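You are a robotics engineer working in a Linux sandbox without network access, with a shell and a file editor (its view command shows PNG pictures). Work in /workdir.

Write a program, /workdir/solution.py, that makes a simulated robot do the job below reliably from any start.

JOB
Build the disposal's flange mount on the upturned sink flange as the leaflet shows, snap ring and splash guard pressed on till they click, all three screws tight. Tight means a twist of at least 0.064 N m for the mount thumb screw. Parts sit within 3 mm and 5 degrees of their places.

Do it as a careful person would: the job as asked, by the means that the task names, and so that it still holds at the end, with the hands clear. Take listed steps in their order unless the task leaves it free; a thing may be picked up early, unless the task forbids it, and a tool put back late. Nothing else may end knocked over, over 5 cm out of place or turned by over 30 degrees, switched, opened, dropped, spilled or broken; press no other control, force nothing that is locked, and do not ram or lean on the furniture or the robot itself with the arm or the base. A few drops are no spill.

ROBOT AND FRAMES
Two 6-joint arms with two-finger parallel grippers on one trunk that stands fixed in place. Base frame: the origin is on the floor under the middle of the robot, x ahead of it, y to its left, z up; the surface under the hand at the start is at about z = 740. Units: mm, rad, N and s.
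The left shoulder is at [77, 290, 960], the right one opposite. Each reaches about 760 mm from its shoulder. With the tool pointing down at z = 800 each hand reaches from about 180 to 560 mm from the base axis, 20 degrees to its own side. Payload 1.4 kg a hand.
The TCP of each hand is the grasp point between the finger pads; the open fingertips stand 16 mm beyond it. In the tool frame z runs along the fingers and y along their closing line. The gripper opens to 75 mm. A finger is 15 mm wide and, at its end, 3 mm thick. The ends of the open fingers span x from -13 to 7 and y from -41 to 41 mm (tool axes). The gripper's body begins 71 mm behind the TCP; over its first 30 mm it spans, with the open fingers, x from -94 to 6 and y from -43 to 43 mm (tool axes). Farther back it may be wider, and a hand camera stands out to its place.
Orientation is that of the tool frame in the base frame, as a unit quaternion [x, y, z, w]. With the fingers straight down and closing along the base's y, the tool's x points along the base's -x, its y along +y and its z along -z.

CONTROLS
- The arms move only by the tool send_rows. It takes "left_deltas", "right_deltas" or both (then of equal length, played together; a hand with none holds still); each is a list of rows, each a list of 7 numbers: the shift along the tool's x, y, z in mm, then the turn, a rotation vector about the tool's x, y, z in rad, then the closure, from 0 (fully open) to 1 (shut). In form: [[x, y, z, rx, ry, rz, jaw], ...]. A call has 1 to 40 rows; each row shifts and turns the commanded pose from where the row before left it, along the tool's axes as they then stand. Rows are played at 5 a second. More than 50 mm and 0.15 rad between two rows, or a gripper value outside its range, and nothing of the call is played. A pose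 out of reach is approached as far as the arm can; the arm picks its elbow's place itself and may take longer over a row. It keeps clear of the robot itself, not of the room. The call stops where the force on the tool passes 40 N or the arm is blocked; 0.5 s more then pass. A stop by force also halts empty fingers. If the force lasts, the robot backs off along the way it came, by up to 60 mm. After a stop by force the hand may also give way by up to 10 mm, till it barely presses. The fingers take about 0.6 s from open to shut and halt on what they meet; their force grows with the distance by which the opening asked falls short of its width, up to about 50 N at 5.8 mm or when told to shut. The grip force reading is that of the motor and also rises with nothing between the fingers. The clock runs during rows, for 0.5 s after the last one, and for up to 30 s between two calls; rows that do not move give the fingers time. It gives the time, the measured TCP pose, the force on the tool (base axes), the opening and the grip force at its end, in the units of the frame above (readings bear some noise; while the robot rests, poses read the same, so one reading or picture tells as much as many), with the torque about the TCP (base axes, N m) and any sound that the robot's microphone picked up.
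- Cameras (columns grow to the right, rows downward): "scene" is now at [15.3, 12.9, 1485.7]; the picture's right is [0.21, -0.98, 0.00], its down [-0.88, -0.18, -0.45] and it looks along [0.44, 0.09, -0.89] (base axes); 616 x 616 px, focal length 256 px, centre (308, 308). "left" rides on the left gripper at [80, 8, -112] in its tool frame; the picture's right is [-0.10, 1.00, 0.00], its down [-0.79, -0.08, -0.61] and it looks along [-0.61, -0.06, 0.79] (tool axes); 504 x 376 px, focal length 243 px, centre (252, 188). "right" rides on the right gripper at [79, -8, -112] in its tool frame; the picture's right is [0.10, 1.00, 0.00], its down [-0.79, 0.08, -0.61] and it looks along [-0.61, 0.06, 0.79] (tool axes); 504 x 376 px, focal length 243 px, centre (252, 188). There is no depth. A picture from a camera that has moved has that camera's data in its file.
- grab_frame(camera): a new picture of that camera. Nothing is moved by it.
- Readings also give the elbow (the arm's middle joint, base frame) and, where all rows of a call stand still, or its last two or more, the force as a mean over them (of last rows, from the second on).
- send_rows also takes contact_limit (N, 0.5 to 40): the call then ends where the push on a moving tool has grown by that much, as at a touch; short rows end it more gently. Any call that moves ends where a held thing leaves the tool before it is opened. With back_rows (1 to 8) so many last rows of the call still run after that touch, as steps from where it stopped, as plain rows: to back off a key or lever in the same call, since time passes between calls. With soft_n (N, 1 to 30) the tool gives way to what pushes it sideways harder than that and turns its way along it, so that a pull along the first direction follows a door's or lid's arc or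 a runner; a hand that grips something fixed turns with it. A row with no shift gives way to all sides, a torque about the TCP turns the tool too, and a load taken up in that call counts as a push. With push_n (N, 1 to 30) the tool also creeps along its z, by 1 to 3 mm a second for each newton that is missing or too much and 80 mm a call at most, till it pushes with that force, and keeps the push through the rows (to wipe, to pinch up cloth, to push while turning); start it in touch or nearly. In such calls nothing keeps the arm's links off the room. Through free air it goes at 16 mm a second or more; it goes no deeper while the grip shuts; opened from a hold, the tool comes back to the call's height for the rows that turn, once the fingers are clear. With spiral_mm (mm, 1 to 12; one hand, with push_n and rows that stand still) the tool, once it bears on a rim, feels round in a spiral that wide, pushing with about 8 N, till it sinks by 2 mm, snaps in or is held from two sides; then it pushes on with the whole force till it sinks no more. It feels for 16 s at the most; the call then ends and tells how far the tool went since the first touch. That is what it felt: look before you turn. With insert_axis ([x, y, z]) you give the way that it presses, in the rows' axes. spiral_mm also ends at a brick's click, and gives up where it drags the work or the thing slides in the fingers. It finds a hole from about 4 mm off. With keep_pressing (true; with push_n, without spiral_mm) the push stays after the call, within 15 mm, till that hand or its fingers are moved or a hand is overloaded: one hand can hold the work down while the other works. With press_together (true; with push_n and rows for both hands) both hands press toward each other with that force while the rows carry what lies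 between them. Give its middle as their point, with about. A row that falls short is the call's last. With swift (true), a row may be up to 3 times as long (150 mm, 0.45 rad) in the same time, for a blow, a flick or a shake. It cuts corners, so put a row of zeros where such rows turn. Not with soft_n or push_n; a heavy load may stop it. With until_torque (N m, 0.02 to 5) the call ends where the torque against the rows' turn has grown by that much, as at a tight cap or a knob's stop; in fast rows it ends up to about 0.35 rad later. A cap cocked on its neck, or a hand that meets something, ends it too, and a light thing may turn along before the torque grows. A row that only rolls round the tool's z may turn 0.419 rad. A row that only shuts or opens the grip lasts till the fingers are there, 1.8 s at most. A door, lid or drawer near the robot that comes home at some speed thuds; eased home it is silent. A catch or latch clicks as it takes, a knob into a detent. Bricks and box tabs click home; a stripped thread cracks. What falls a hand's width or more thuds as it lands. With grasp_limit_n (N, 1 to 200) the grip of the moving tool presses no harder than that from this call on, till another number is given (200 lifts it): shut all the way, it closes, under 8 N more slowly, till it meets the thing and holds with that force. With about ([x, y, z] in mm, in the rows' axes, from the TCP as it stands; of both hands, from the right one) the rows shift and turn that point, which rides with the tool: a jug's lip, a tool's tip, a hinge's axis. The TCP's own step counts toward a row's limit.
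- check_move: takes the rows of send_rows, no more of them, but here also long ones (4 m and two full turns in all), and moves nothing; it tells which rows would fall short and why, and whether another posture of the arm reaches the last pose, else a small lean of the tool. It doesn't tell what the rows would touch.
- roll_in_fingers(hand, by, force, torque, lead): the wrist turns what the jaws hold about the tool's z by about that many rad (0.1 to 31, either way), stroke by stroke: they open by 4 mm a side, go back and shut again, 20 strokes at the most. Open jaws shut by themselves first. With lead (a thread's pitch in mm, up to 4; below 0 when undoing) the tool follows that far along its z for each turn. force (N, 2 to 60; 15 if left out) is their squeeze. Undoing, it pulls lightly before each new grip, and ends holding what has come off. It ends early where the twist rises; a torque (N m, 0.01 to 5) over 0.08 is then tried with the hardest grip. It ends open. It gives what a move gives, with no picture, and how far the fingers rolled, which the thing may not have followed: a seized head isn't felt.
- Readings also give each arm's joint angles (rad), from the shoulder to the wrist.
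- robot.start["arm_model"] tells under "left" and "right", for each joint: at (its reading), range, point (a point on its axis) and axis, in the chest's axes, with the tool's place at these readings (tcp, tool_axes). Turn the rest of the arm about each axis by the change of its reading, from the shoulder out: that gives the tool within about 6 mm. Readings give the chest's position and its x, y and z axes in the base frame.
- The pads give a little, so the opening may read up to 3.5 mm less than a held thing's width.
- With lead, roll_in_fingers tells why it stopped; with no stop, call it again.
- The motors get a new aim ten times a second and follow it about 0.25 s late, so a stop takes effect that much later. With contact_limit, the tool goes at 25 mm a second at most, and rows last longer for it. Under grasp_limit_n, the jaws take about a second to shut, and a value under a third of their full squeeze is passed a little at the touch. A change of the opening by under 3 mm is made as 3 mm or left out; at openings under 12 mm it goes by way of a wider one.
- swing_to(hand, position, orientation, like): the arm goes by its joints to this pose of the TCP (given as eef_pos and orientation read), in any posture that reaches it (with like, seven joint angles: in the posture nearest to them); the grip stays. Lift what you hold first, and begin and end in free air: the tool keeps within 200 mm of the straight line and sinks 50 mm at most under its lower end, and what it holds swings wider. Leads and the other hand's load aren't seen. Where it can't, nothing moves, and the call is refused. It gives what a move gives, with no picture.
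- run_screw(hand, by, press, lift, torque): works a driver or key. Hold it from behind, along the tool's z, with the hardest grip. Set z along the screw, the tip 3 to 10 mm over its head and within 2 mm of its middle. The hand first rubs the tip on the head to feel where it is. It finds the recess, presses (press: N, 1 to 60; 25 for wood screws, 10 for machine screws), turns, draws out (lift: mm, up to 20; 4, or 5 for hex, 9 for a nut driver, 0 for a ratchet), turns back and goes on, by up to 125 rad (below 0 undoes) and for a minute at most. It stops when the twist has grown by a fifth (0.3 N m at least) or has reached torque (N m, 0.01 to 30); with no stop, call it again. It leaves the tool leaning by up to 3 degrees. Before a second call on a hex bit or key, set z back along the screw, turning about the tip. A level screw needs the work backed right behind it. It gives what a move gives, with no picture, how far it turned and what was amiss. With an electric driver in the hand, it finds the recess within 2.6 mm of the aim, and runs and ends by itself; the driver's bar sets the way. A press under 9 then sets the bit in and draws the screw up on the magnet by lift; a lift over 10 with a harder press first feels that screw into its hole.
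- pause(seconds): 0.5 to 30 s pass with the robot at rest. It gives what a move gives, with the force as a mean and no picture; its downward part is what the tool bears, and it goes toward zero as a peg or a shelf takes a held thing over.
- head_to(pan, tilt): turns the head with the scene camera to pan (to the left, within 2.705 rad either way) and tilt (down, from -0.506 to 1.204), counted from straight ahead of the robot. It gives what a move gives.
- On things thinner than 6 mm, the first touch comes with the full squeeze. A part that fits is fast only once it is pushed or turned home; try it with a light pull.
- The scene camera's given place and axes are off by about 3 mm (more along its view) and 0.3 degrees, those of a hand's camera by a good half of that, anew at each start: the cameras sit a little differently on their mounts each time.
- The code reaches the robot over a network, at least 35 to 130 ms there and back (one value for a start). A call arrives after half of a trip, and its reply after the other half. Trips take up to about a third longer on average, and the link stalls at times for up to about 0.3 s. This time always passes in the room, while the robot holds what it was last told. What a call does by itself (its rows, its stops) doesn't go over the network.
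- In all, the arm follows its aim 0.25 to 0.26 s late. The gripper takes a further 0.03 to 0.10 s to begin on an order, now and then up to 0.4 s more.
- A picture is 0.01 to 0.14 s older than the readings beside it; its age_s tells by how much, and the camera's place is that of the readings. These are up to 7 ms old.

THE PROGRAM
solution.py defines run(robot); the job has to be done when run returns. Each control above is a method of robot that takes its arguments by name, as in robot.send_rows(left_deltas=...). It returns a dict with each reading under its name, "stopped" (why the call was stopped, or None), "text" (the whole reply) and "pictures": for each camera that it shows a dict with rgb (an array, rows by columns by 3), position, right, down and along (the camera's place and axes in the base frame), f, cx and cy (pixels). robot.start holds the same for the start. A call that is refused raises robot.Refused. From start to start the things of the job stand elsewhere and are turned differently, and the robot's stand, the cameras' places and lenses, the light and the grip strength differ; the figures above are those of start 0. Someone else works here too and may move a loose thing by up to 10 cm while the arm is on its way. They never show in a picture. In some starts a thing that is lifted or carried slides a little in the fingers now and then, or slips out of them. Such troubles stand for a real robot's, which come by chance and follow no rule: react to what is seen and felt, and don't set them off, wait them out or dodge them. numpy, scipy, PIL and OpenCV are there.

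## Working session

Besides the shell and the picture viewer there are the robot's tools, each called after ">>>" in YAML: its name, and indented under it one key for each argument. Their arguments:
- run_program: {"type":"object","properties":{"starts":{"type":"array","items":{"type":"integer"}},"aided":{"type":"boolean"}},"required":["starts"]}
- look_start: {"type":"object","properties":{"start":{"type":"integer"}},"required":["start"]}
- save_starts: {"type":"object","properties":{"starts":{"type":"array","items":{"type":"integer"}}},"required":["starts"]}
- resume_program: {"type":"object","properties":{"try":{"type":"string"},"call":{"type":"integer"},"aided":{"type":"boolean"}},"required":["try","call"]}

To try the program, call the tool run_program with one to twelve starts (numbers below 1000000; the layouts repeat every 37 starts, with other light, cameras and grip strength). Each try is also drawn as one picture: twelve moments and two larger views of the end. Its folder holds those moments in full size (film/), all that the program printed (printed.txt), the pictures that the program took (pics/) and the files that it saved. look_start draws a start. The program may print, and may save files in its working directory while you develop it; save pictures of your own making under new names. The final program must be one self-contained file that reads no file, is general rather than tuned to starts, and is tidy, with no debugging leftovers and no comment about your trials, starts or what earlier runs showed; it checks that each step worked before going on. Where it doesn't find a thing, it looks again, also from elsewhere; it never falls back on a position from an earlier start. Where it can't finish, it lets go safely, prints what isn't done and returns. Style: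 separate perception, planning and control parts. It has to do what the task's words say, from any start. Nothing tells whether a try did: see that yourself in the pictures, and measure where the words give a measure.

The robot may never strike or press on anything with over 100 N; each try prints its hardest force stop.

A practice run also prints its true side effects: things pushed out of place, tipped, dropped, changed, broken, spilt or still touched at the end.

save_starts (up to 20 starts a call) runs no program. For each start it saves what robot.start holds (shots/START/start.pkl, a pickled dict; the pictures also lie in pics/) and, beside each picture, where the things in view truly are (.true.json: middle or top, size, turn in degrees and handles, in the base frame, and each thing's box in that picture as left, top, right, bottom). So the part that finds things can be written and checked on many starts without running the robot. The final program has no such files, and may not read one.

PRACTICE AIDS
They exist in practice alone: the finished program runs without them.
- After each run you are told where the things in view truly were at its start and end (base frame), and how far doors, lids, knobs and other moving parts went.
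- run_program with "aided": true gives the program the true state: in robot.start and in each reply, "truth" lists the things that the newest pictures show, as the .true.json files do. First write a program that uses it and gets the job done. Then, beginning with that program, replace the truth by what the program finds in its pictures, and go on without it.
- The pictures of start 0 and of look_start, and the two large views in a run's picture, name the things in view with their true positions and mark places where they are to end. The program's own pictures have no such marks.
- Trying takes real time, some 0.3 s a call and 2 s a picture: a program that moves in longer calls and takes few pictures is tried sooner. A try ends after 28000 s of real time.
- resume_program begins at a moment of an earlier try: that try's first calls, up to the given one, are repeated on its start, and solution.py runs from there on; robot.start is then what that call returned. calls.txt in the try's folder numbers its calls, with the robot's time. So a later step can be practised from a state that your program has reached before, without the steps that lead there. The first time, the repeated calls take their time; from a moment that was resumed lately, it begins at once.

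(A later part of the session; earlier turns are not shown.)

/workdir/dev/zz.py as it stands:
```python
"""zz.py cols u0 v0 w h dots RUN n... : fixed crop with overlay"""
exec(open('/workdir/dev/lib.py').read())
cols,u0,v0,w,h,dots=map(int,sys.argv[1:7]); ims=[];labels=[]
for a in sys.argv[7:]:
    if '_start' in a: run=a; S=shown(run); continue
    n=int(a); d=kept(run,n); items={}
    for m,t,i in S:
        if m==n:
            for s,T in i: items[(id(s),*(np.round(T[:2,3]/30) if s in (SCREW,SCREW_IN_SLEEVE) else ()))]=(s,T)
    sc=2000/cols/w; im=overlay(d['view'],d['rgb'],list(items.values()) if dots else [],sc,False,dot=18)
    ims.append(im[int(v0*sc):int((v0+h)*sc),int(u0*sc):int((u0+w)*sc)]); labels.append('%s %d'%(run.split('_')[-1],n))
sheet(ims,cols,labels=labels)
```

>>> run_program:
  starts: [0,1,5,7,13,18,24,31]
  aided: true

```text
start 0: the program ran to its end; ended at 1357 s after 809 calls; force stops 0; side effects: none; picture: runs/040_start0/film.png
truly, at the start (base frame, mm): upturned sink flange middle [357.0, 88.0, 777.0], turned 88.0 degrees; fiber gasket middle [331.0, 405.0, 760.0], turned -179.0 degrees; backup ring middle [519.0, 377.0, 750.0], turned 134.0 degrees; mounting ring middle [458.0, -165.0, 752.0], turned -93.0 degrees; snap ring middle [252.0, -92.0, 759.0], turned -2.0 degrees; mount thumb screw middle [240.0, -270.0, 773.0], turned -93.0 degrees; mount thumb screw middle [290.0, -272.0, 773.0], turned -93.0 degrees; mount thumb screw middle [339.0, -275.0, 773.0], turned -93.0 degrees; splash guard middle [405.0, -276.0, 754.0], turned -93.0 degrees; mounting ring tray middle [368.0, -201.0, 751.0], turned -93.0 degrees; backup ring tray middle [420.0, 359.0, 746.0], turned -99.0 degrees; flange mount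 leaflet middle [691.0, -159.0, 873.0], turned -94.0 degrees
truly, at the end (base frame, mm): upturned sink flange middle [357.0, 88.0, 777.0], turned 88.0 degrees; fiber gasket middle [358.0, 96.0, 782.0], turned 88.0 degrees; backup ring middle [358.0, 88.0, 783.0], turned 164.0 degrees; mounting ring middle [360.0, 81.0, 788.0], turned -153.0 degrees; snap ring middle [357.0, 89.0, 804.0], turned 90.0 degrees; mount thumb screw middle [300.0, 91.0, 807.0], turned -77.0 degrees; mount thumb screw middle [382.0, 36.0, 807.0], turned -153.0 degrees; mount thumb screw middle [388.0, 135.0, 807.0], turned -155.0 degrees; splash guard middle [357.0, 88.0, 817.0], turned 171.0 degrees; backup ring tray middle [420.0, 359.0, 746.0], turned -99.0 degrees; mounting ring tray middle [368.0, -201.0, 751.0], turned -93.0 degrees

start 1: the program ran to its end; ended at 1248 s after 792 calls; force stops 0; side effects: none; picture: runs/040_start1/film.png
truly, at the start (base frame, mm): upturned sink flange middle [487.0, 87.0, 777.0], turned -18.0 degrees; fiber gasket middle [428.0, 448.0, 760.0], turned 65.0 degrees; backup ring middle [593.0, 361.0, 750.0], turned -93.0 degrees; mounting ring middle [619.0, -180.0, 752.0], turned -85.0 degrees; snap ring middle [381.0, -192.0, 759.0], turned 139.0 degrees; mount thumb screw middle [415.0, -312.0, 773.0], turned -85.0 degrees; mount thumb screw middle [465.0, -308.0, 773.0], turned -85.0 degrees; mount thumb screw middle [515.0, -304.0, 773.0], turned -85.0 degrees; splash guard middle [579.0, -297.0, 754.0], turned -85.0 degrees; mounting ring tray middle [534.0, -227.0, 751.0], turned -85.0 degrees; backup ring tray middle [518.0, 365.0, 746.0], turned -93.0 degrees
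truly, at the end (base frame, mm): upturned sink flange middle [467.0, 96.0, 777.0], turned -17.0 degrees; fiber gasket middle [473.0, 101.0, 782.0], turned 42.0 degrees; backup ring middle [467.0, 97.0, 783.0], turned -133.0 degrees; mounting ring middle [469.0, 101.0, 788.0], turned -25.0 degrees; snap ring middle [467.0, 96.0, 804.0], turned -18.0 degrees; mount thumb screw middle [410.0, 91.0, 807.0], turned 18.0 degrees; mount thumb screw middle [499.0, 49.0, 807.0], turned 27.0 degrees; mount thumb screw middle [567.0, -290.0, 772.0], turned -60.0 degrees; splash guard middle [579.0, -297.0, 754.0], turned -85.0 degrees; backup ring tray middle [518.0, 365.0, 746.0], turned -93.0 degrees; mounting ring tray middle [534.0, -227.0, 751.0], turned -85.0 degrees
Stopped: the thumb screw lies where it cannot be taken. Not done: put in screw 3; tighten screw 3; set the mounting ring straight; put on the splash guard; press the splash guard home

start 5: the program ran to its end; ended at 1397 s after 863 calls; force stops 0; side effects: none; picture: runs/040_start5/film.png
truly, at the start (base frame, mm): upturned sink flange middle [489.0, -24.0, 777.0], turned -83.0 degrees; fiber gasket middle [387.0, 193.0, 759.0], turned -73.0 degrees; backup ring middle [585.0, 311.0, 750.0], turned 108.0 degrees; mounting ring middle [578.0, -277.0, 752.0], turned -95.0 degrees; snap ring middle [332.0, -276.0, 759.0], turned 143.0 degrees; mount thumb screw middle [356.0, -373.0, 773.0], turned -95.0 degrees; mount thumb screw middle [405.0, -377.0, 773.0], turned -95.0 degrees; mount thumb screw middle [455.0, -381.0, 773.0], turned -95.0 degrees; splash guard middle [520.0, -385.0, 754.0], turned -95.0 degrees; mounting ring tray middle [487.0, -309.0, 751.0], turned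 -95.0 degrees; backup ring tray middle [528.0, 267.0, 746.0], turned -85.0 degrees
truly, at the end (base frame, mm): upturned sink flange middle [410.0, -52.0, 777.0], turned -82.0 degrees; fiber gasket middle [411.0, -59.0, 782.0], turned -81.0 degrees; backup ring middle [411.0, -51.0, 783.0], turned 87.0 degrees; mounting ring middle [418.0, -51.0, 788.0], turned -86.0 degrees; snap ring middle [410.0, -52.0, 804.0], turned -81.0 degrees; mount thumb screw middle [386.0, -103.0, 807.0], turned -74.0 degrees; mount thumb screw middle [379.0, -5.0, 807.0], turned 28.0 degrees; mount thumb screw middle [468.0, -48.0, 807.0], turned 14.0 degrees; splash guard middle [410.0, -52.0, 817.0], turned -34.0 degrees; mounting ring tray middle [487.0, -309.0, 751.0], turned -95.0 degrees; backup ring tray middle [528.0, 267.0, 746.0], turned -85.0 degrees

start 7: the program ran to its end; ended at 836 s after 498 calls; force stops 0; side effects: none; picture: runs/040_start7/film.png
truly, at the start (base frame, mm): upturned sink flange middle [368.0, 29.0, 777.0], turned -78.0 degrees; fiber gasket middle [227.0, 335.0, 760.0], turned 81.0 degrees; backup ring middle [439.0, 296.0, 750.0], turned -92.0 degrees; mounting ring middle [462.0, -207.0, 752.0], turned -89.0 degrees; snap ring middle [329.0, -178.0, 756.0], turned 177.0 degrees; mount thumb screw middle [252.0, -327.0, 773.0], turned -89.0 degrees; mount thumb screw middle [302.0, -326.0, 773.0], turned -89.0 degrees; mount thumb screw middle [352.0, -324.0, 773.0], turned -89.0 degrees; splash guard middle [416.0, -321.0, 754.0], turned -89.0 degrees; backup ring tray middle [364.0, 298.0, 746.0], turned -92.0 degrees; mounting ring tray middle [375.0, -249.0, 751.0], turned -89.0 degrees
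truly, at the end (base frame, mm): upturned sink flange middle [368.0, 29.0, 777.0], turned -78.0 degrees; fiber gasket middle [369.0, 20.0, 782.0], turned -78.0 degrees; backup ring middle [368.0, 28.0, 783.0], turned -48.0 degrees; mounting ring middle [374.0, 26.0, 788.0], turned -119.0 degrees; snap ring middle [368.0, 28.0, 804.0], turned -77.0 degrees; mount thumb screw middle [320.0, -1.0, 807.0], turned -86.0 degrees; mount thumb screw middle [302.0, -326.0, 773.0], turned -89.0 degrees; mount thumb screw middle [352.0, -324.0, 773.0], turned -89.0 degrees; splash guard middle [417.0, -321.0, 754.0], turned -89.0 degrees; backup ring tray middle [364.0, 298.0, 746.0], turned -92.0 degrees; mounting ring tray middle [375.0, -249.0, 751.0], turned -89.0 degrees
Stopped: the sink flange is no longer where it was. Not done: tighten screw 1; put in screw 2; tighten screw 2; put in screw 3; tighten screw 3; set the mounting ring straight; put on the splash guard; press the splash guard home

start 13: the program ran to its end; ended at 1211 s after 748 calls; force stops 0; side effects: none; picture: runs/040_start13/film.png
truly, at the start (base frame, mm): upturned sink flange middle [526.0, 33.0, 777.0], turned -86.0 degrees; fiber gasket middle [413.0, 302.0, 760.0], turned -79.0 degrees; backup ring middle [613.0, 328.0, 750.0], turned -134.0 degrees; mounting ring middle [629.0, -228.0, 752.0], turned -93.0 degrees; snap ring middle [497.0, -171.0, 759.0], turned 153.0 degrees; mount thumb screw middle [411.0, -333.0, 773.0], turned -93.0 degrees; mount thumb screw middle [461.0, -336.0, 773.0], turned -93.0 degrees; mount thumb screw middle [511.0, -338.0, 773.0], turned -93.0 degrees; splash guard middle [576.0, -339.0, 754.0], turned -93.0 degrees; mounting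 ring tray middle [539.0, -264.0, 751.0], turned -93.0 degrees
truly, at the end (base frame, mm): upturned sink flange middle [459.0, 54.0, 777.0], turned -92.0 degrees; fiber gasket middle [458.0, 46.0, 782.0], turned -92.0 degrees; backup ring middle [459.0, 54.0, 783.0], turned 162.0 degrees; mounting ring middle [466.0, 53.0, 788.0], turned -105.0 degrees; snap ring middle [459.0, 53.0, 804.0], turned -91.0 degrees; mount thumb screw middle [420.0, 14.0, 807.0], turned 29.0 degrees; mount thumb screw middle [444.0, 110.0, 807.0], turned 57.0 degrees; mount thumb screw middle [515.0, 41.0, 813.0], turned 40.0 degrees; splash guard middle [576.0, -339.0, 754.0], turned -93.0 degrees; backup ring tray middle [530.0, 312.0, 746.0], turned -93.0 degrees; mounting ring tray middle [539.0, -264.0, 751.0], turned -93.0 degrees
Stopped: a thumb screw cannot be reached. Not done: tighten screw 3; set the mounting ring straight; put on the splash guard; press the splash guard home

start 18: the program ran to its end; ended at 1568 s after 967 calls; force stops 0; side effects: none; picture: runs/040_start18/film.png
truly, at the start (base frame, mm): upturned sink flange middle [361.0, 96.0, 777.0], turned -100.0 degrees; fiber gasket middle [265.0, 358.0, 760.0], turned -164.0 degrees; backup ring middle [476.0, 364.0, 750.0], turned -73.0 degrees; mounting ring middle [475.0, -171.0, 752.0], turned -93.0 degrees; snap ring middle [319.0, -107.0, 759.0], turned 15.0 degrees; mount thumb screw middle [255.0, -275.0, 773.0], turned -93.0 degrees; mount thumb screw middle [305.0, -278.0, 773.0], turned -93.0 degrees; mount thumb screw middle [355.0, -280.0, 773.0], turned -93.0 degrees; splash guard middle [420.0, -282.0, 754.0], turned -93.0 degrees; mounting ring tray middle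 [384.0, -207.0, 751.0], turned -93.0 degrees; backup ring tray middle [394.0, 359.0, 746.0], turned -90.0 degrees
truly, at the end (base frame, mm): upturned sink flange middle [361.0, 96.0, 777.0], turned -100.0 degrees; fiber gasket middle [360.0, 87.0, 782.0], turned -98.0 degrees; backup ring middle [361.0, 96.0, 783.0], turned -102.0 degrees; mounting ring middle [367.0, 94.0, 788.0], turned -101.0 degrees; snap ring middle [361.0, 95.0, 804.0], turned -101.0 degrees; mount thumb screw middle [323.0, 52.0, 807.0], turned -12.0 degrees; mount thumb screw middle [341.0, 149.0, 807.0], turned -118.0 degrees; mount thumb screw middle [416.0, 85.0, 807.0], turned -99.0 degrees; splash guard middle [361.0, 96.0, 817.0], turned -19.0 degrees; backup ring tray middle [394.0, 359.0, 746.0], turned -90.0 degrees; mounting ring tray middle [384.0, -207.0, 751.0], turned -93.0 degrees

start 24: the program ran to its end; ended at 1444 s after 877 calls; force stops 0; side effects: none; picture: runs/040_start24/film.png
truly, at the start (base frame, mm): upturned sink flange middle [445.0, 88.0, 777.0], turned -92.0 degrees; fiber gasket middle [388.0, 319.0, 758.0], turned -144.0 degrees; backup ring middle [600.0, 371.0, 750.0], turned 177.0 degrees; mounting ring middle [600.0, -173.0, 752.0], turned -87.0 degrees; snap ring middle [457.0, -135.0, 759.0], turned -23.0 degrees; mount thumb screw middle [394.0, -300.0, 773.0], turned -87.0 degrees; mount thumb screw middle [443.0, -297.0, 773.0], turned -87.0 degrees; mount thumb screw middle [493.0, -294.0, 773.0], turned -87.0 degrees; splash guard middle [558.0, -289.0, 754.0], turned -87.0 degrees; mounting ring tray middle [514.0, -218.0, 751.0], turned -87.0 degrees; backup ring tray middle [520.0, 360.0, 746.0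], turned -97.0 degrees
truly, at the end (base frame, mm): upturned sink flange middle [445.0, 89.0, 777.0], turned -92.0 degrees; fiber gasket middle [445.0, 80.0, 782.0], turned -92.0 degrees; backup ring middle [445.0, 88.0, 783.0], turned 90.0 degrees; mounting ring middle [451.0, 88.0, 788.0], turned -94.0 degrees; snap ring middle [445.0, 88.0, 804.0], turned -91.0 degrees; mount thumb screw middle [412.0, 41.0, 807.0], turned 5.0 degrees; mount thumb screw middle [420.0, 140.0, 807.0], turned 57.0 degrees; mount thumb screw middle [501.0, 84.0, 807.0], turned -119.0 degrees; splash guard middle [445.0, 89.0, 817.0], turned 43.0 degrees; backup ring tray middle [520.0, 360.0, 746.0], turned -97.0 degrees; mounting ring tray middle [514.0, -218.0, 751.0], turned -87.0 degrees

start 31: the program ran to its end; ended at 1461 s after 942 calls; force stops 0; side effects: none; picture: runs/040_start31/film.png
truly, at the start (base frame, mm): upturned sink flange middle [465.0, 90.0, 777.0], turned 100.0 degrees; fiber gasket middle [329.0, 430.0, 759.0], turned 24.0 degrees; backup ring middle [513.0, 349.0, 750.0], turned -91.0 degrees; mounting ring middle [516.0, -153.0, 752.0], turned -17.0 degrees; snap ring middle [269.0, -140.0, 758.0], turned 171.0 degrees; mount thumb screw middle [303.0, -303.0, 773.0], turned -85.0 degrees; mount thumb screw middle [353.0, -299.0, 773.0], turned -85.0 degrees; mount thumb screw middle [403.0, -294.0, 773.0], turned -85.0 degrees; splash guard middle [467.0, -287.0, 754.0], turned -85.0 degrees; mounting ring tray middle [421.0, -218.0, 751.0], turned -85.0 degrees; backup ring tray middle [438.0, 350.0, 746.0], turned -91.0 degrees; flange mount leaflet middle [765.0, -156.0, 873.0], turned -103.0 degrees
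truly, at the end (base frame, mm): upturned sink flange middle [428.0, 64.0, 777.0], turned 101.0 degrees; fiber gasket middle [427.0, 72.0, 782.0], turned 102.0 degrees; backup ring middle [428.0, 65.0, 783.0], turned -55.0 degrees; mounting ring middle [434.0, 66.0, 788.0], turned -68.0 degrees; snap ring middle [428.0, 65.0, 804.0], turned 101.0 degrees; mount thumb screw middle [383.0, 99.0, 807.0], turned 58.0 degrees; mount thumb screw middle [420.0, 8.0, 807.0], turned 44.0 degrees; mount thumb screw middle [388.0, -263.0, 751.0], turned -116.0 degrees; splash guard middle [467.0, -287.0, 754.0], turned -85.0 degrees; backup ring tray middle [438.0, 350.0, 746.0], turned -91.0 degrees; mounting ring tray middle [421.0, -218.0, 751.0], turned -85.0 degrees
Stopped: the thumb screw lies where it cannot be taken. Not done: put in screw 3; tighten screw 3; set the mounting ring straight; put on the splash guard; press the splash guard home
```

```bash
cd /workdir; for s in 0 1 5 7 13 18 24 31; do echo "== $s"; grep -E "CHECKPOINT|TROUBLE|heard|REFUSED|END|out of reach|left the|slid[e ].*finger" runs/040_start$s/out.txt | cut -c1-170; done | grep -v "look round\|find the front"
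```

```text
== 0
  42 CHECKPOINT put on the fiber gasket t=90
  81 CHECKPOINT put on the backup ring t=142
 127 CHECKPOINT put on the mounting ring t=196
 161 CHECKPOINT put on the snap ring t=238
 208 CHECKPOINT press the snap ring home t=302
 243    [t=349 send_rows {}] ['heard: snap']
 246 CHECKPOINT put in screw 1 t=353
 284 CHECKPOINT tighten screw 1 t=399
 377 CHECKPOINT put in screw 2 t=614
 443 CHECKPOINT tighten screw 2 t=698
 524 CHECKPOINT put in screw 3 t=897
 568 CHECKPOINT tighten screw 3 t=955
 645 CHECKPOINT set the mounting ring straight t=1156
 681 CHECKPOINT put on the splash guard t=1204
 781 CHECKPOINT press the splash guard home t=1323
 804    [t=1350 send_rows {}] ['heard: snap']
 809 END t=1357
== 1
  42 CHECKPOINT put on the fiber gasket t=86
 112 CHECKPOINT put on the backup ring t=178
 151 CHECKPOINT put on the mounting ring t=223
 198 CHECKPOINT put on the snap ring t=283
 277 CHECKPOINT press the snap ring home t=386
 301    [t=419 send_rows {}] ['heard: snap']
 304 CHECKPOINT put in screw 1 t=422
 424 CHECKPOINT tighten screw 1 t=572
 506 CHECKPOINT put in screw 2 t=778
 562 CHECKPOINT tighten screw 2 t=847
 666 CHECKPOINT put in screw 3 t=1065
 718 TROUBLE the thumb screw cannot be put on as it is held carry
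 762 TROUBLE the thumb screw cannot be put on as it is held carry
 776 TROUBLE the thumb screw lies where it cannot be taken put_on
 785    [t=1233 send_rows {}] ["right hand out of reach, approached as far as the arm can: row 1 (row 1: the arm can't take that pose from this posture; short by 6.0 mm a
 790 TROUBLE the thumb screw lies where it cannot be taken put_on
 792 END t=1248
== 5
  42 CHECKPOINT put on the fiber gasket t=85
 119 CHECKPOINT put on the backup ring t=182
 166 CHECKPOINT put on the mounting ring t=241
 231 CHECKPOINT put on the snap ring t=323
 309 CHECKPOINT press the snap ring home t=430
 331    [t=456 send_rows {}] ['heard: snap']
 334 CHECKPOINT put in screw 1 t=459
 368 CHECKPOINT tighten screw 1 t=503
 451 CHECKPOINT put in screw 2 t=695
 490 CHECKPOINT tighten screw 2 t=746
 574 CHECKPOINT put in screw 3 t=943
 618 CHECKPOINT tighten screw 3 t=997
 719 CHECKPOINT set the mounting ring straight t=1211
 798 CHECKPOINT put on the splash guard t=1323
 836 CHECKPOINT press the splash guard home t=1366
 858    [t=1389 send_rows {}] ['heard: snap']
 863 END t=1397
== 7
  42 CHECKPOINT put on the fiber gasket t=88
 119 CHECKPOINT put on the backup ring t=190
 161 CHECKPOINT put on the mounting ring t=240
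 206 CHECKPOINT put on the snap ring t=297
 289 CHECKPOINT press the snap ring home t=409
 310    [t=436 send_rows {}] ['heard: snap']
 313 CHECKPOINT put in screw 1 t=439
 371 CHECKPOINT tighten screw 1 t=512
 464 TROUBLE the sink flange is no longer where it was see_screw
 475 TROUBLE the sink flange is no longer where it was see_screw
 485 TROUBLE the sink flange is no longer where it was see_screw
 495 TROUBLE the sink flange is no longer where it was see_screw
 498 END t=836
== 13
  42 CHECKPOINT put on the fiber gasket t=87
 132 CHECKPOINT put on the backup ring t=202
 183 CHECKPOINT put on the mounting ring t=264
 222 TROUBLE the sink flange is no longer where it was see_load_over
 239 CHECKPOINT put on the snap ring t=339
 332 CHECKPOINT press the snap ring home t=462
 356    [t=494 send_rows {}] ['heard: snap']
 359 CHECKPOINT put in screw 1 t=498
 424 CHECKPOINT tighten screw 1 t=588
 460 TROUBLE the sink flange is no longer where it was see_screw
 527 CHECKPOINT put in screw 2 t=831
 595 CHECKPOINT tighten screw 2 t=923
 671 CHECKPOINT put in screw 3 t=1108
 739 CHECKPOINT tighten screw 3 t=1197
 739 TROUBLE a thumb screw cannot be reached <lambda>
 743 TROUBLE a thumb screw cannot be reached <lambda>
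 745 TROUBLE a thumb screw cannot be reached <lambda>
 747 TROUBLE a thumb screw cannot be reached <lambda>
 748 END t=1211
== 18
  42 CHECKPOINT put on the fiber gasket t=89
 121 CHECKPOINT put on the backup ring t=194
 164 CHECKPOINT put on the mounting ring t=244
 196 CHECKPOINT put on the snap ring t=283
 254 CHECKPOINT press the snap ring home t=355
 280    [t=389 send_rows {}] ['heard: snap']
 283 CHECKPOINT put in screw 1 t=392
 395 TROUBLE the thumb screw would not go on put_on
 500 TROUBLE the thumb screw would not go on put_on
 521 CHECKPOINT tighten screw 1 t=706
 594 CHECKPOINT put in screw 2 t=901
 603 TROUBLE the thumb screw is no longer where it was pick
 650 CHECKPOINT tighten screw 2 t=981
 731 CHECKPOINT put in screw 3 t=1178
 790 CHECKPOINT tighten screw 3 t=1251
 873 CHECKPOINT set the mounting ring straight t=1447
 894 CHECKPOINT put on the splash guard t=1477
 940 CHECKPOINT press the splash guard home t=1534
 962    [t=1560 send_rows {}] ['heard: snap']
 967 END t=1568
== 24
  42 CHECKPOINT put on the fiber gasket t=87
  95 CHECKPOINT put on the backup ring t=157
 136 CHECKPOINT put on the mounting ring t=206
 179 CHECKPOINT put on the snap ring t=262
 239 CHECKPOINT press the snap ring home t=341
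 264    [t=374 send_rows {}] ['heard: snap']
 267 CHECKPOINT put in screw 1 t=377
 337 CHECKPOINT tighten screw 1 t=463
 413 CHECKPOINT put in screw 2 t=672
 473 CHECKPOINT tighten screw 2 t=749
 548 CHECKPOINT put in screw 3 t=934
 653 CHECKPOINT tighten screw 3 t=1068
 741 CHECKPOINT set the mounting ring straight t=1267
 797 CHECKPOINT put on the splash guard t=1345
 852 CHECKPOINT press the splash guard home t=1412
 872    [t=1436 send_rows {}] ['heard: snap']
 877 END t=1444
== 31
  42 CHECKPOINT put on the fiber gasket t=87
 114 CHECKPOINT put on the backup ring t=181
 159 CHECKPOINT put on the mounting ring t=236
 197 CHECKPOINT put on the snap ring t=283
 306 CHECKPOINT press the snap ring home t=422
 325    [t=450 send_rows {}] ['heard: snap']
 328 CHECKPOINT put in screw 1 t=454
 394 CHECKPOINT tighten screw 1 t=541
 480 CHECKPOINT put in screw 2 t=754
 549 CHECKPOINT tighten screw 2 t=842
 633 CHECKPOINT put in screw 3 t=1043
 868 TROUBLE the thumb screw would not go on put_on
 900 TROUBLE the right hand cannot reach [479.  84. 850.] settle
 919 TROUBLE the thumb screw cannot be put on as it is held carry
 940 TROUBLE the thumb screw lies where it cannot be taken put_on
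 942 END t=1461
```

View /workdir/runs/040_start0/film.png

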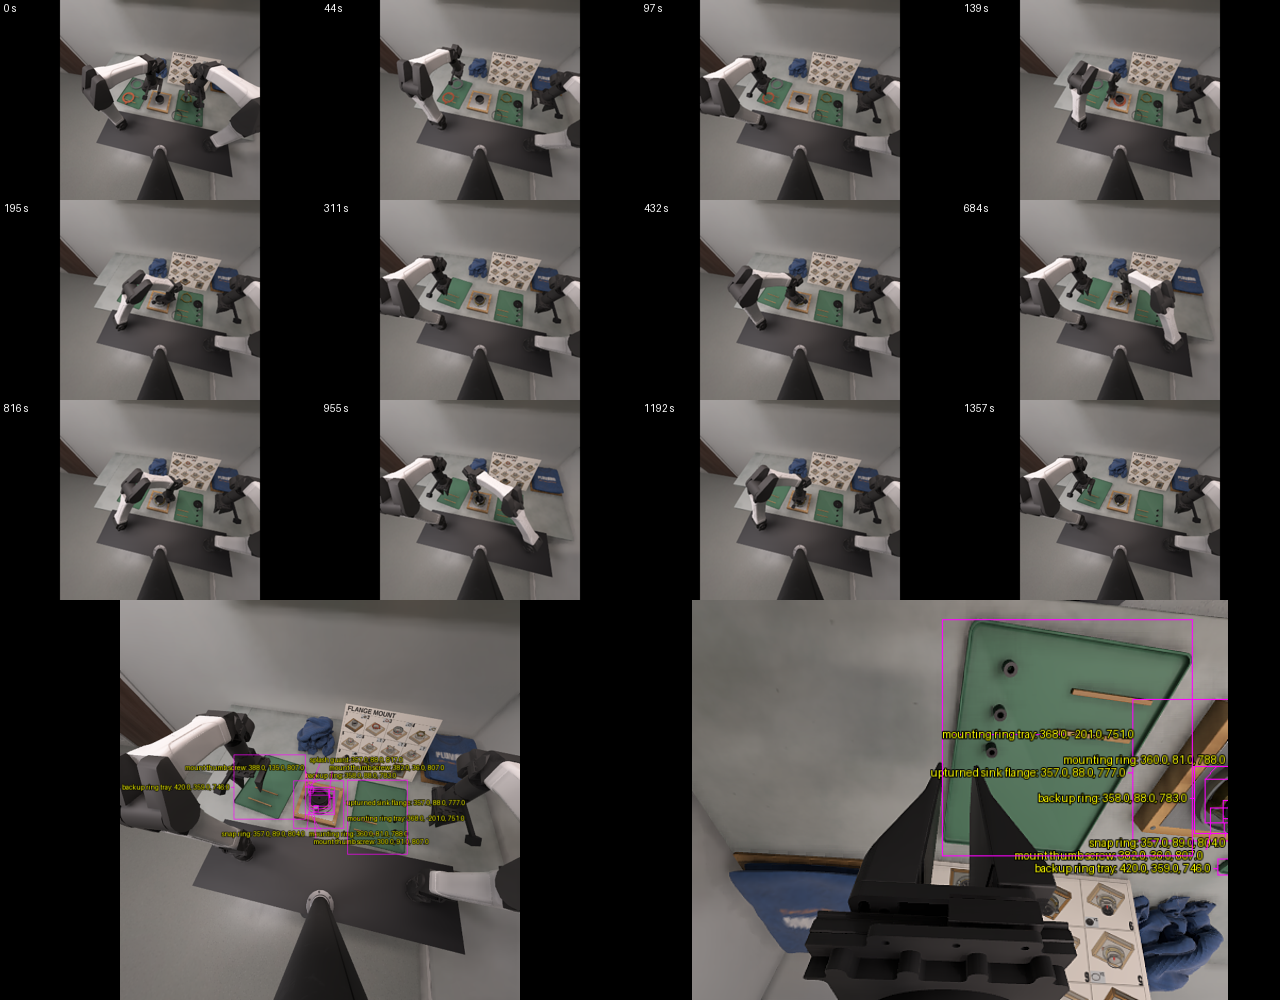

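```bash
cd /workdir; awk '$1>=283 && $1<=400' runs/040_start18/out.txt | grep -v "settle" | cut -c1-230 | head -120
```

```text
 283       board sup 0.75 merit 0.71 [372.7 98.9 738.8 | yaw -97.9 tilt -0.5,-0.2] TRUE (361 96 740 y-100 t0)
 283       mounted snap ring sup 0.79 share 0.34 [0.4 -0.2 58.2 | yaw 0.0 tilt -0.2,0.1] TRUE (-0 0 56 y-1 t0)
 283 CHECKPOINT put in screw 1 t=392
 283    pull [0. 0. 0.]
 288       found thumb screw sup 0.80 merit 0.80 [268.0 -277.7 748.7 | yaw 0.0 tilt -0.3,0.3] TRUE (255 -275 748 y-93 t0) (305 -278 748 y-93 t0) (355 -280 748 y-93 t0)
 288    plan right 0.1 [-0.0 0.4 55.7 | yaw -90.0 tilt -0.0,9.9] turned False
 292       refit thumb screw sup 0.84 first 0.84 share 1.00 [268.2 -278.5 749.8 | yaw 0.0 tilt -0.2,1.2] TRUE (255 -275 748 y-93 t0) (305 -278 748 y-93 t0) (355 -280 748 y-93 t0)
 294       refit thumb screw sup 0.80 first 0.80 share 1.00 [267.8 -277.8 750.8 | yaw 0.0 tilt 0.1,1.8] TRUE (255 -275 748 y-93 t0) (305 -278 748 y-93 t0) (355 -280 748 y-93 t0)
 297       refit thumb screw sup 0.79 first 0.79 share 1.00 [267.7 -277.7 750.5 | yaw 0.0 tilt 0.0,2.1] TRUE (255 -275 748 y-93 t0) (305 -278 748 y-93 t0) (355 -280 748 y-93 t0)
 297    before grip miss [ 0.04 -0.73  0.56]
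 298    gripped 18.4
 301       held thumb screw open 18.4 sup 0.69 slid [ 0.04  0.3  -0.78 -1.35  0.3   0.  ] 
 301    goal 225.0 0.0
 305       held thumb screw open 18.4 sup 0.60 slid [ 0.26 -0.38 -0.38  0.9   0.41 -0.  ] TRUE (48 -25 86 y104 t1)
 305       board sup 0.79 merit 0.75 [370.9 96.8 739.9 | yaw -99.2 tilt 0.1,-0.2] TRUE (361 96 740 y-100 t0)
 305       lugs sup 0.60 key 0.58 first 0.58 n 17 [-0.8 -0.8 40.0 | yaw 120.2 tilt 0.0,-0.0] TRUE (0 -0 40 y1 t0)
 314       held thumb screw open 18.4 sup 0.61 slid [ 0.66 -0.4  -0.62  0.1   0.93 -0.  ] TRUE (49 -27 60 y103 t2)
 314       track sup 0.77 share 0.69 key 0.68 [370.9 96.9 739.7 | yaw -99.2 tilt -0.0,-0.5] TRUE (361 96 740 y-100 t0)
 314       lugs sup 0.61 key 0.53 first 0.53 n 17 [-1.0 -0.9 40.0 | yaw 120.9 tilt 0.0,-0.0] TRUE (0 -0 40 y1 t0)
 314    over [0.2 1.0 61.5 | yaw -0.7 tilt -0.7,-0.8] f [0.1 0.5 1.2]
 317       held thumb screw open 18.4 sup 0.55 slid [ 0.5  -0.54 -0.42 -0.04  0.68  0.  ] TRUE (49 -26 60 y103 t1)
 317       track sup 0.78 share 0.69 key 0.74 [370.9 96.6 739.5 | yaw -99.2 tilt 0.0,-0.4] TRUE (361 96 740 y-100 t0)
 317       lugs sup 0.63 key 0.59 first 0.59 n 17 [-1.0 -0.8 40.0 | yaw 120.9 tilt -0.0,-0.0] TRUE (0 -0 40 y1 t0)
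 317    over [-0.4 -0.4 60.5 | yaw -0.0 tilt -0.1,0.3] f [ 0.1 -1.1  0.2]
 319       held thumb screw open 18.4 sup 0.60 slid [ 1.34 -0.76 -0.59  0.42  1.76 -0.  ] TRUE (51 -28 48 y103 t0)
 319       track sup 0.75 share 0.69 key 0.73 [371.3 97.0 739.4 | yaw -99.3 tilt -0.1,-0.5] TRUE (361 96 740 y-100 t0)
 319       lugs sup 0.66 key 0.56 first 0.56 n 17 [-0.3 -0.9 40.0 | yaw 120.8 tilt -0.0,-0.0] TRUE (1 -0 40 y1 t0)
 319    over [-0.8 3.5 48.1 | yaw -0.2 tilt 0.8,-1.5] f [0.8 0.1 3.8]
 329       held thumb screw open 18.4 sup 0.58 slid [-1.42 -0.6   0.8   0.39 -2.43 -0.  ] TRUE (46 -20 60 y103 t2)
 329       track sup 0.78 share 0.67 key 0.74 [371.1 96.6 739.0 | yaw -99.3 tilt -0.1,-0.4] TRUE (361 96 740 y-100 t0)
 329       lugs sup 0.59 key 0.58 first 0.58 n 17 [0.1 -0.9 40.0 | yaw 121.2 tilt 0.0,-0.0] TRUE (1 -0 40 y1 t0)
 329    over [2.1 -2.4 67.6 | yaw -0.3 tilt -0.2,2.4] f [ 0.9  0.7 10.8]
 338       held thumb screw open 18.4 sup 0.61 slid [-1.14 -0.39  1.02  0.53 -2.07  0.  ] TRUE (47 -21 56 y103 t1)
 338       track sup 0.76 share 0.69 key 0.73 [370.8 96.9 738.9 | yaw -99.2 tilt -0.1,-0.4] TRUE (361 96 740 y-100 t0)
 338       lugs sup 0.61 key 0.55 first 0.55 n 17 [-0.2 -0.8 40.0 | yaw 121.2 tilt 0.0,-0.0] TRUE (1 -0 40 y1 t0)
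 338    over [0.2 0.7 63.2 | yaw 0.0 tilt 0.3,-0.3] f [ 1.5 -1.2  7.8]
 340       held thumb screw open 18.4 sup 0.58 slid [-1.14 -0.47  0.9   0.46 -2.05 -0.  ] TRUE (48 -22 56 y103 t1)
 340       track sup 0.77 share 0.69 key 0.72 [370.7 97.0 738.5 | yaw -99.2 tilt -0.1,-0.4] TRUE (361 96 740 y-100 t0)
 340       lugs sup 0.58 key 0.52 first 0.52 n 17 [-0.1 -0.8 40.0 | yaw 121.4 tilt 0.0,-0.0] TRUE (1 -0 40 y1 t0)
 340    over [0.5 0.8 63.1 | yaw -0.2 tilt -0.1,0.1] f [ 0.5 -0.6 14.2]
 350       held thumb screw open 18.4 sup 0.62 slid [ 0.18  0.45 -0.92 -0.4   0.39 -0.  ] TRUE (50 -26 58 y103 t1)
 350       track sup 0.76 share 0.69 key 0.77 [371.3 96.7 739.4 | yaw -99.2 tilt -0.1,-0.4] TRUE (361 96 740 y-100 t0)
 350       lugs sup 0.61 key 0.53 first 0.53 n 17 [-0.1 -0.8 40.0 | yaw 121.2 tilt 0.0,-0.0] TRUE (1 -0 40 y1 t0)
 350    over [-0.0 1.3 58.6 | yaw 0.1 tilt -0.1,-0.7] f [-0.1  0.3  0.4]
 355       held thumb screw open 18.4 sup 0.56 slid [-0.45  0.66 -0.86 -0.68 -0.42  0.  ] TRUE (50 -25 58 y103 t1)
 355       track sup 0.77 share 0.70 key 0.72 [371.5 96.7 739.4 | yaw -99.3 tilt -0.0,-0.5] TRUE (361 96 740 y-100 t0)
 355       lugs sup 0.62 key 0.60 first 0.60 n 17 [0.0 -0.8 40.0 | yaw 121.2 tilt 0.0,-0.0] TRUE (1 -0 40 y1 t0)
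 355    over [0.5 -0.8 60.4 | yaw -0.0 tilt -0.3,0.8] f [0.7 1.5 0.7]
 364       held thumb screw open 18.4 sup 0.65 slid [ 0.06  0.36 -1.05 -0.3   0.25 -0.  ] TRUE (50 -24 60 y103 t1)
 364       track sup 0.78 share 0.69 key 0.77 [371.1 96.7 739.5 | yaw -99.2 tilt -0.1,-0.5] TRUE (361 96 740 y-100 t0)
 364       lugs sup 0.62 key 0.59 first 0.59 n 17 [0.0 -0.8 40.0 | yaw 121.3 tilt 0.0,-0.0] TRUE (1 -0 40 y1 t0)
 364    over [-0.5 -0.9 60.7 | yaw -0.2 tilt 0.4,-0.6] f [ 0.5 -0.2  0.1]
 367       held thumb screw open 18.4 sup 0.61 slid [ 0.06  0.56 -1.08 -0.53  0.26  0.  ] TRUE (51 -25 60 y103 t1)
 367       track sup 0.77 share 0.69 key 0.72 [371.2 96.9 739.6 | yaw -99.2 tilt -0.1,-0.5] TRUE (361 96 740 y-100 t0)
 367       lugs sup 0.63 key 0.58 first 0.58 n 17 [-0.1 -0.8 40.0 | yaw 121.3 tilt 0.0,-0.0] TRUE (1 -0 40 y1 t0)
 367    over [-0.5 0.5 60.8 | yaw 0.1 tilt -0.1,-0.4] f [ 0.4 -0.6 -0.2]
 369       held thumb screw open 18.4 sup 0.61 slid [ 0.98  0.43 -1.29 -0.42  1.46 -0.  ] TRUE (49 -25 56 y103 t1)
 369       track sup 0.77 share 0.69 key 0.75 [371.4 96.9 739.3 | yaw -99.3 tilt -0.1,-0.4] TRUE (361 96 740 y-100 t0)
 369       lugs sup 0.62 key 0.56 first 0.56 n 17 [-0.0 -0.8 40.0 | yaw 121.5 tilt 0.0,-0.0] TRUE (1 -0 40 y1 t0)
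 369    over [0.9 0.3 56.9 | yaw -0.2 tilt 0.1,-1.0] f [1.2 0.3 8.4]
 373       held thumb screw open 18.4 sup 0.58 slid [ 0.09 -0.07 -0.42 -0.18  0.2   0.  ] TRUE (50 -25 60 y103 t1)
 373       track sup 0.77 share 0.70 key 0.75 [371.2 96.9 739.7 | yaw -99.2 tilt -0.1,-0.4] TRUE (361 96 740 y-100 t0)
 373       lugs sup 0.61 key 0.58 first 0.58 n 17 [-0.2 -0.9 40.0 | yaw 121.1 tilt 0.0,-0.0] TRUE (1 -0 40 y1 t0)
 373    over [-0.3 -0.8 60.2 | yaw 0.1 tilt -0.3,-0.1] f [-1.   1.3 -0.2]
 375       held thumb screw open 18.4 sup 0.59 slid [-0.17  0.35 -0.3  -0.57 -0.17  0.  ] TRUE (49 -25 56 y103 t2)
 375       track sup 0.77 share 0.69 key 0.70 [370.8 96.7 739.3 | yaw -99.2 tilt -0.0,-0.4] TRUE (361 96 740 y-100 t0)
 375       lugs sup 0.63 key 0.59 first 0.59 n 17 [-0.1 -0.9 40.0 | yaw 121.2 tilt -0.0,-0.0] TRUE (1 -0 40 y1 t0)
 375    over [1.2 -1.4 55.8 | yaw 0.2 tilt -0.6,0.7] f [0.4 0.5 5.5]
 385       held thumb screw open 18.4 sup 0.65 slid [ 1.24 -0.18 -0.52  0.26  1.66 -0.  ] TRUE (52 -26 60 y103 t1)
 385       track sup 0.76 share 0.70 key 0.71 [371.1 97.0 739.6 | yaw -99.2 tilt -0.0,-0.4] TRUE (361 96 740 y-100 t0)
 385       lugs sup 0.64 key 0.59 first 0.59 n 17 [-0.3 -0.9 40.0 | yaw 121.2 tilt 0.0,-0.0] TRUE (1 -0 40 y1 t0)
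 385    over [-1.9 2.5 59.7 | yaw -0.1 tilt 0.6,-1.7] f [-0.2 -0.7 -0.8]
 392       held thumb screw open 18.4 sup 0.63 slid [ 0.58 -0.39 -0.36  0.65  0.79 -0.  ] TRUE (50 -25 60 y103 t2)
 392       track sup 0.78 share 0.70 key 0.72 [371.2 96.8 739.9 | yaw -99.2 tilt -0.1,-0.3] TRUE (361 96 740 y-100 t0)
 392       lugs sup 0.63 key 0.57 first 0.57 n 17 [-0.2 -1.0 40.0 | yaw 121.1 tilt 0.0,-0.0] TRUE (1 -0 40 y1 t0)
 392    over [-0.4 -0.7 60.8 | yaw -0.1 tilt 0.3,0.8] f [ 0.2  0.4 -0.4]
 394       held thumb screw open 18.4 sup 0.57 slid [ 0.62 -0.08 -0.52  0.42  0.84 -0.  ] TRUE (49 -26 56 y103 t2)
 394       track sup 0.77 share 0.71 key 0.70 [370.4 97.6 739.5 | yaw -99.1 tilt -0.2,-0.4] TRUE (361 96 740 y-100 t0)
 394       lugs sup 0.63 key 0.57 first 0.57 n 17 [-0.1 -1.0 40.0 | yaw 121.3 tilt 0.0,-0.0] TRUE (1 -0 40 y1 t0)
 394    over [1.6 0.6 56.0 | yaw -0.0 tilt -0.2,0.2] f [1.  0.8 8. ]
 395 TROUBLE the thumb screw would not go on put_on
 396    goal 210.0 0.0
 400       held thumb screw open 18.4 sup 0.72 slid [-1.37 -0.28  0.48 -0.24 -1.83  0.  ] TRUE (50 -24 86 y88 t2)
 400       board sup 0.83 merit 0.83 [370.6 96.8 739.0 | yaw -99.1 tilt 0.1,-0.3] TRUE (361 96 740 y-100 t0)
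 400       lugs sup 0.65 key 0.65 first 0.65 n 1 [-0.1 -0.9 40.0 | yaw 121.1 tilt 0.0,-0.0] TRUE (1 -0 40 y1 t0)
```

```bash
cd /workdir; python3 dev/zz.py 4 190 60 120 130 1 040_start18 317 319 369 394; cp m.png m2.png; python3 dev/zz.py 4 190 60 120 130 0 040_start18 317 319 369 394; python3 -c "
from PIL import Image; import numpy as np
a=np.array(Image.open('m.png')); b=np.array(Image.open('m2.png')); Image.fromarray(np.vstack([a,b])).save('m.png')"
```

```text
(no output)
```

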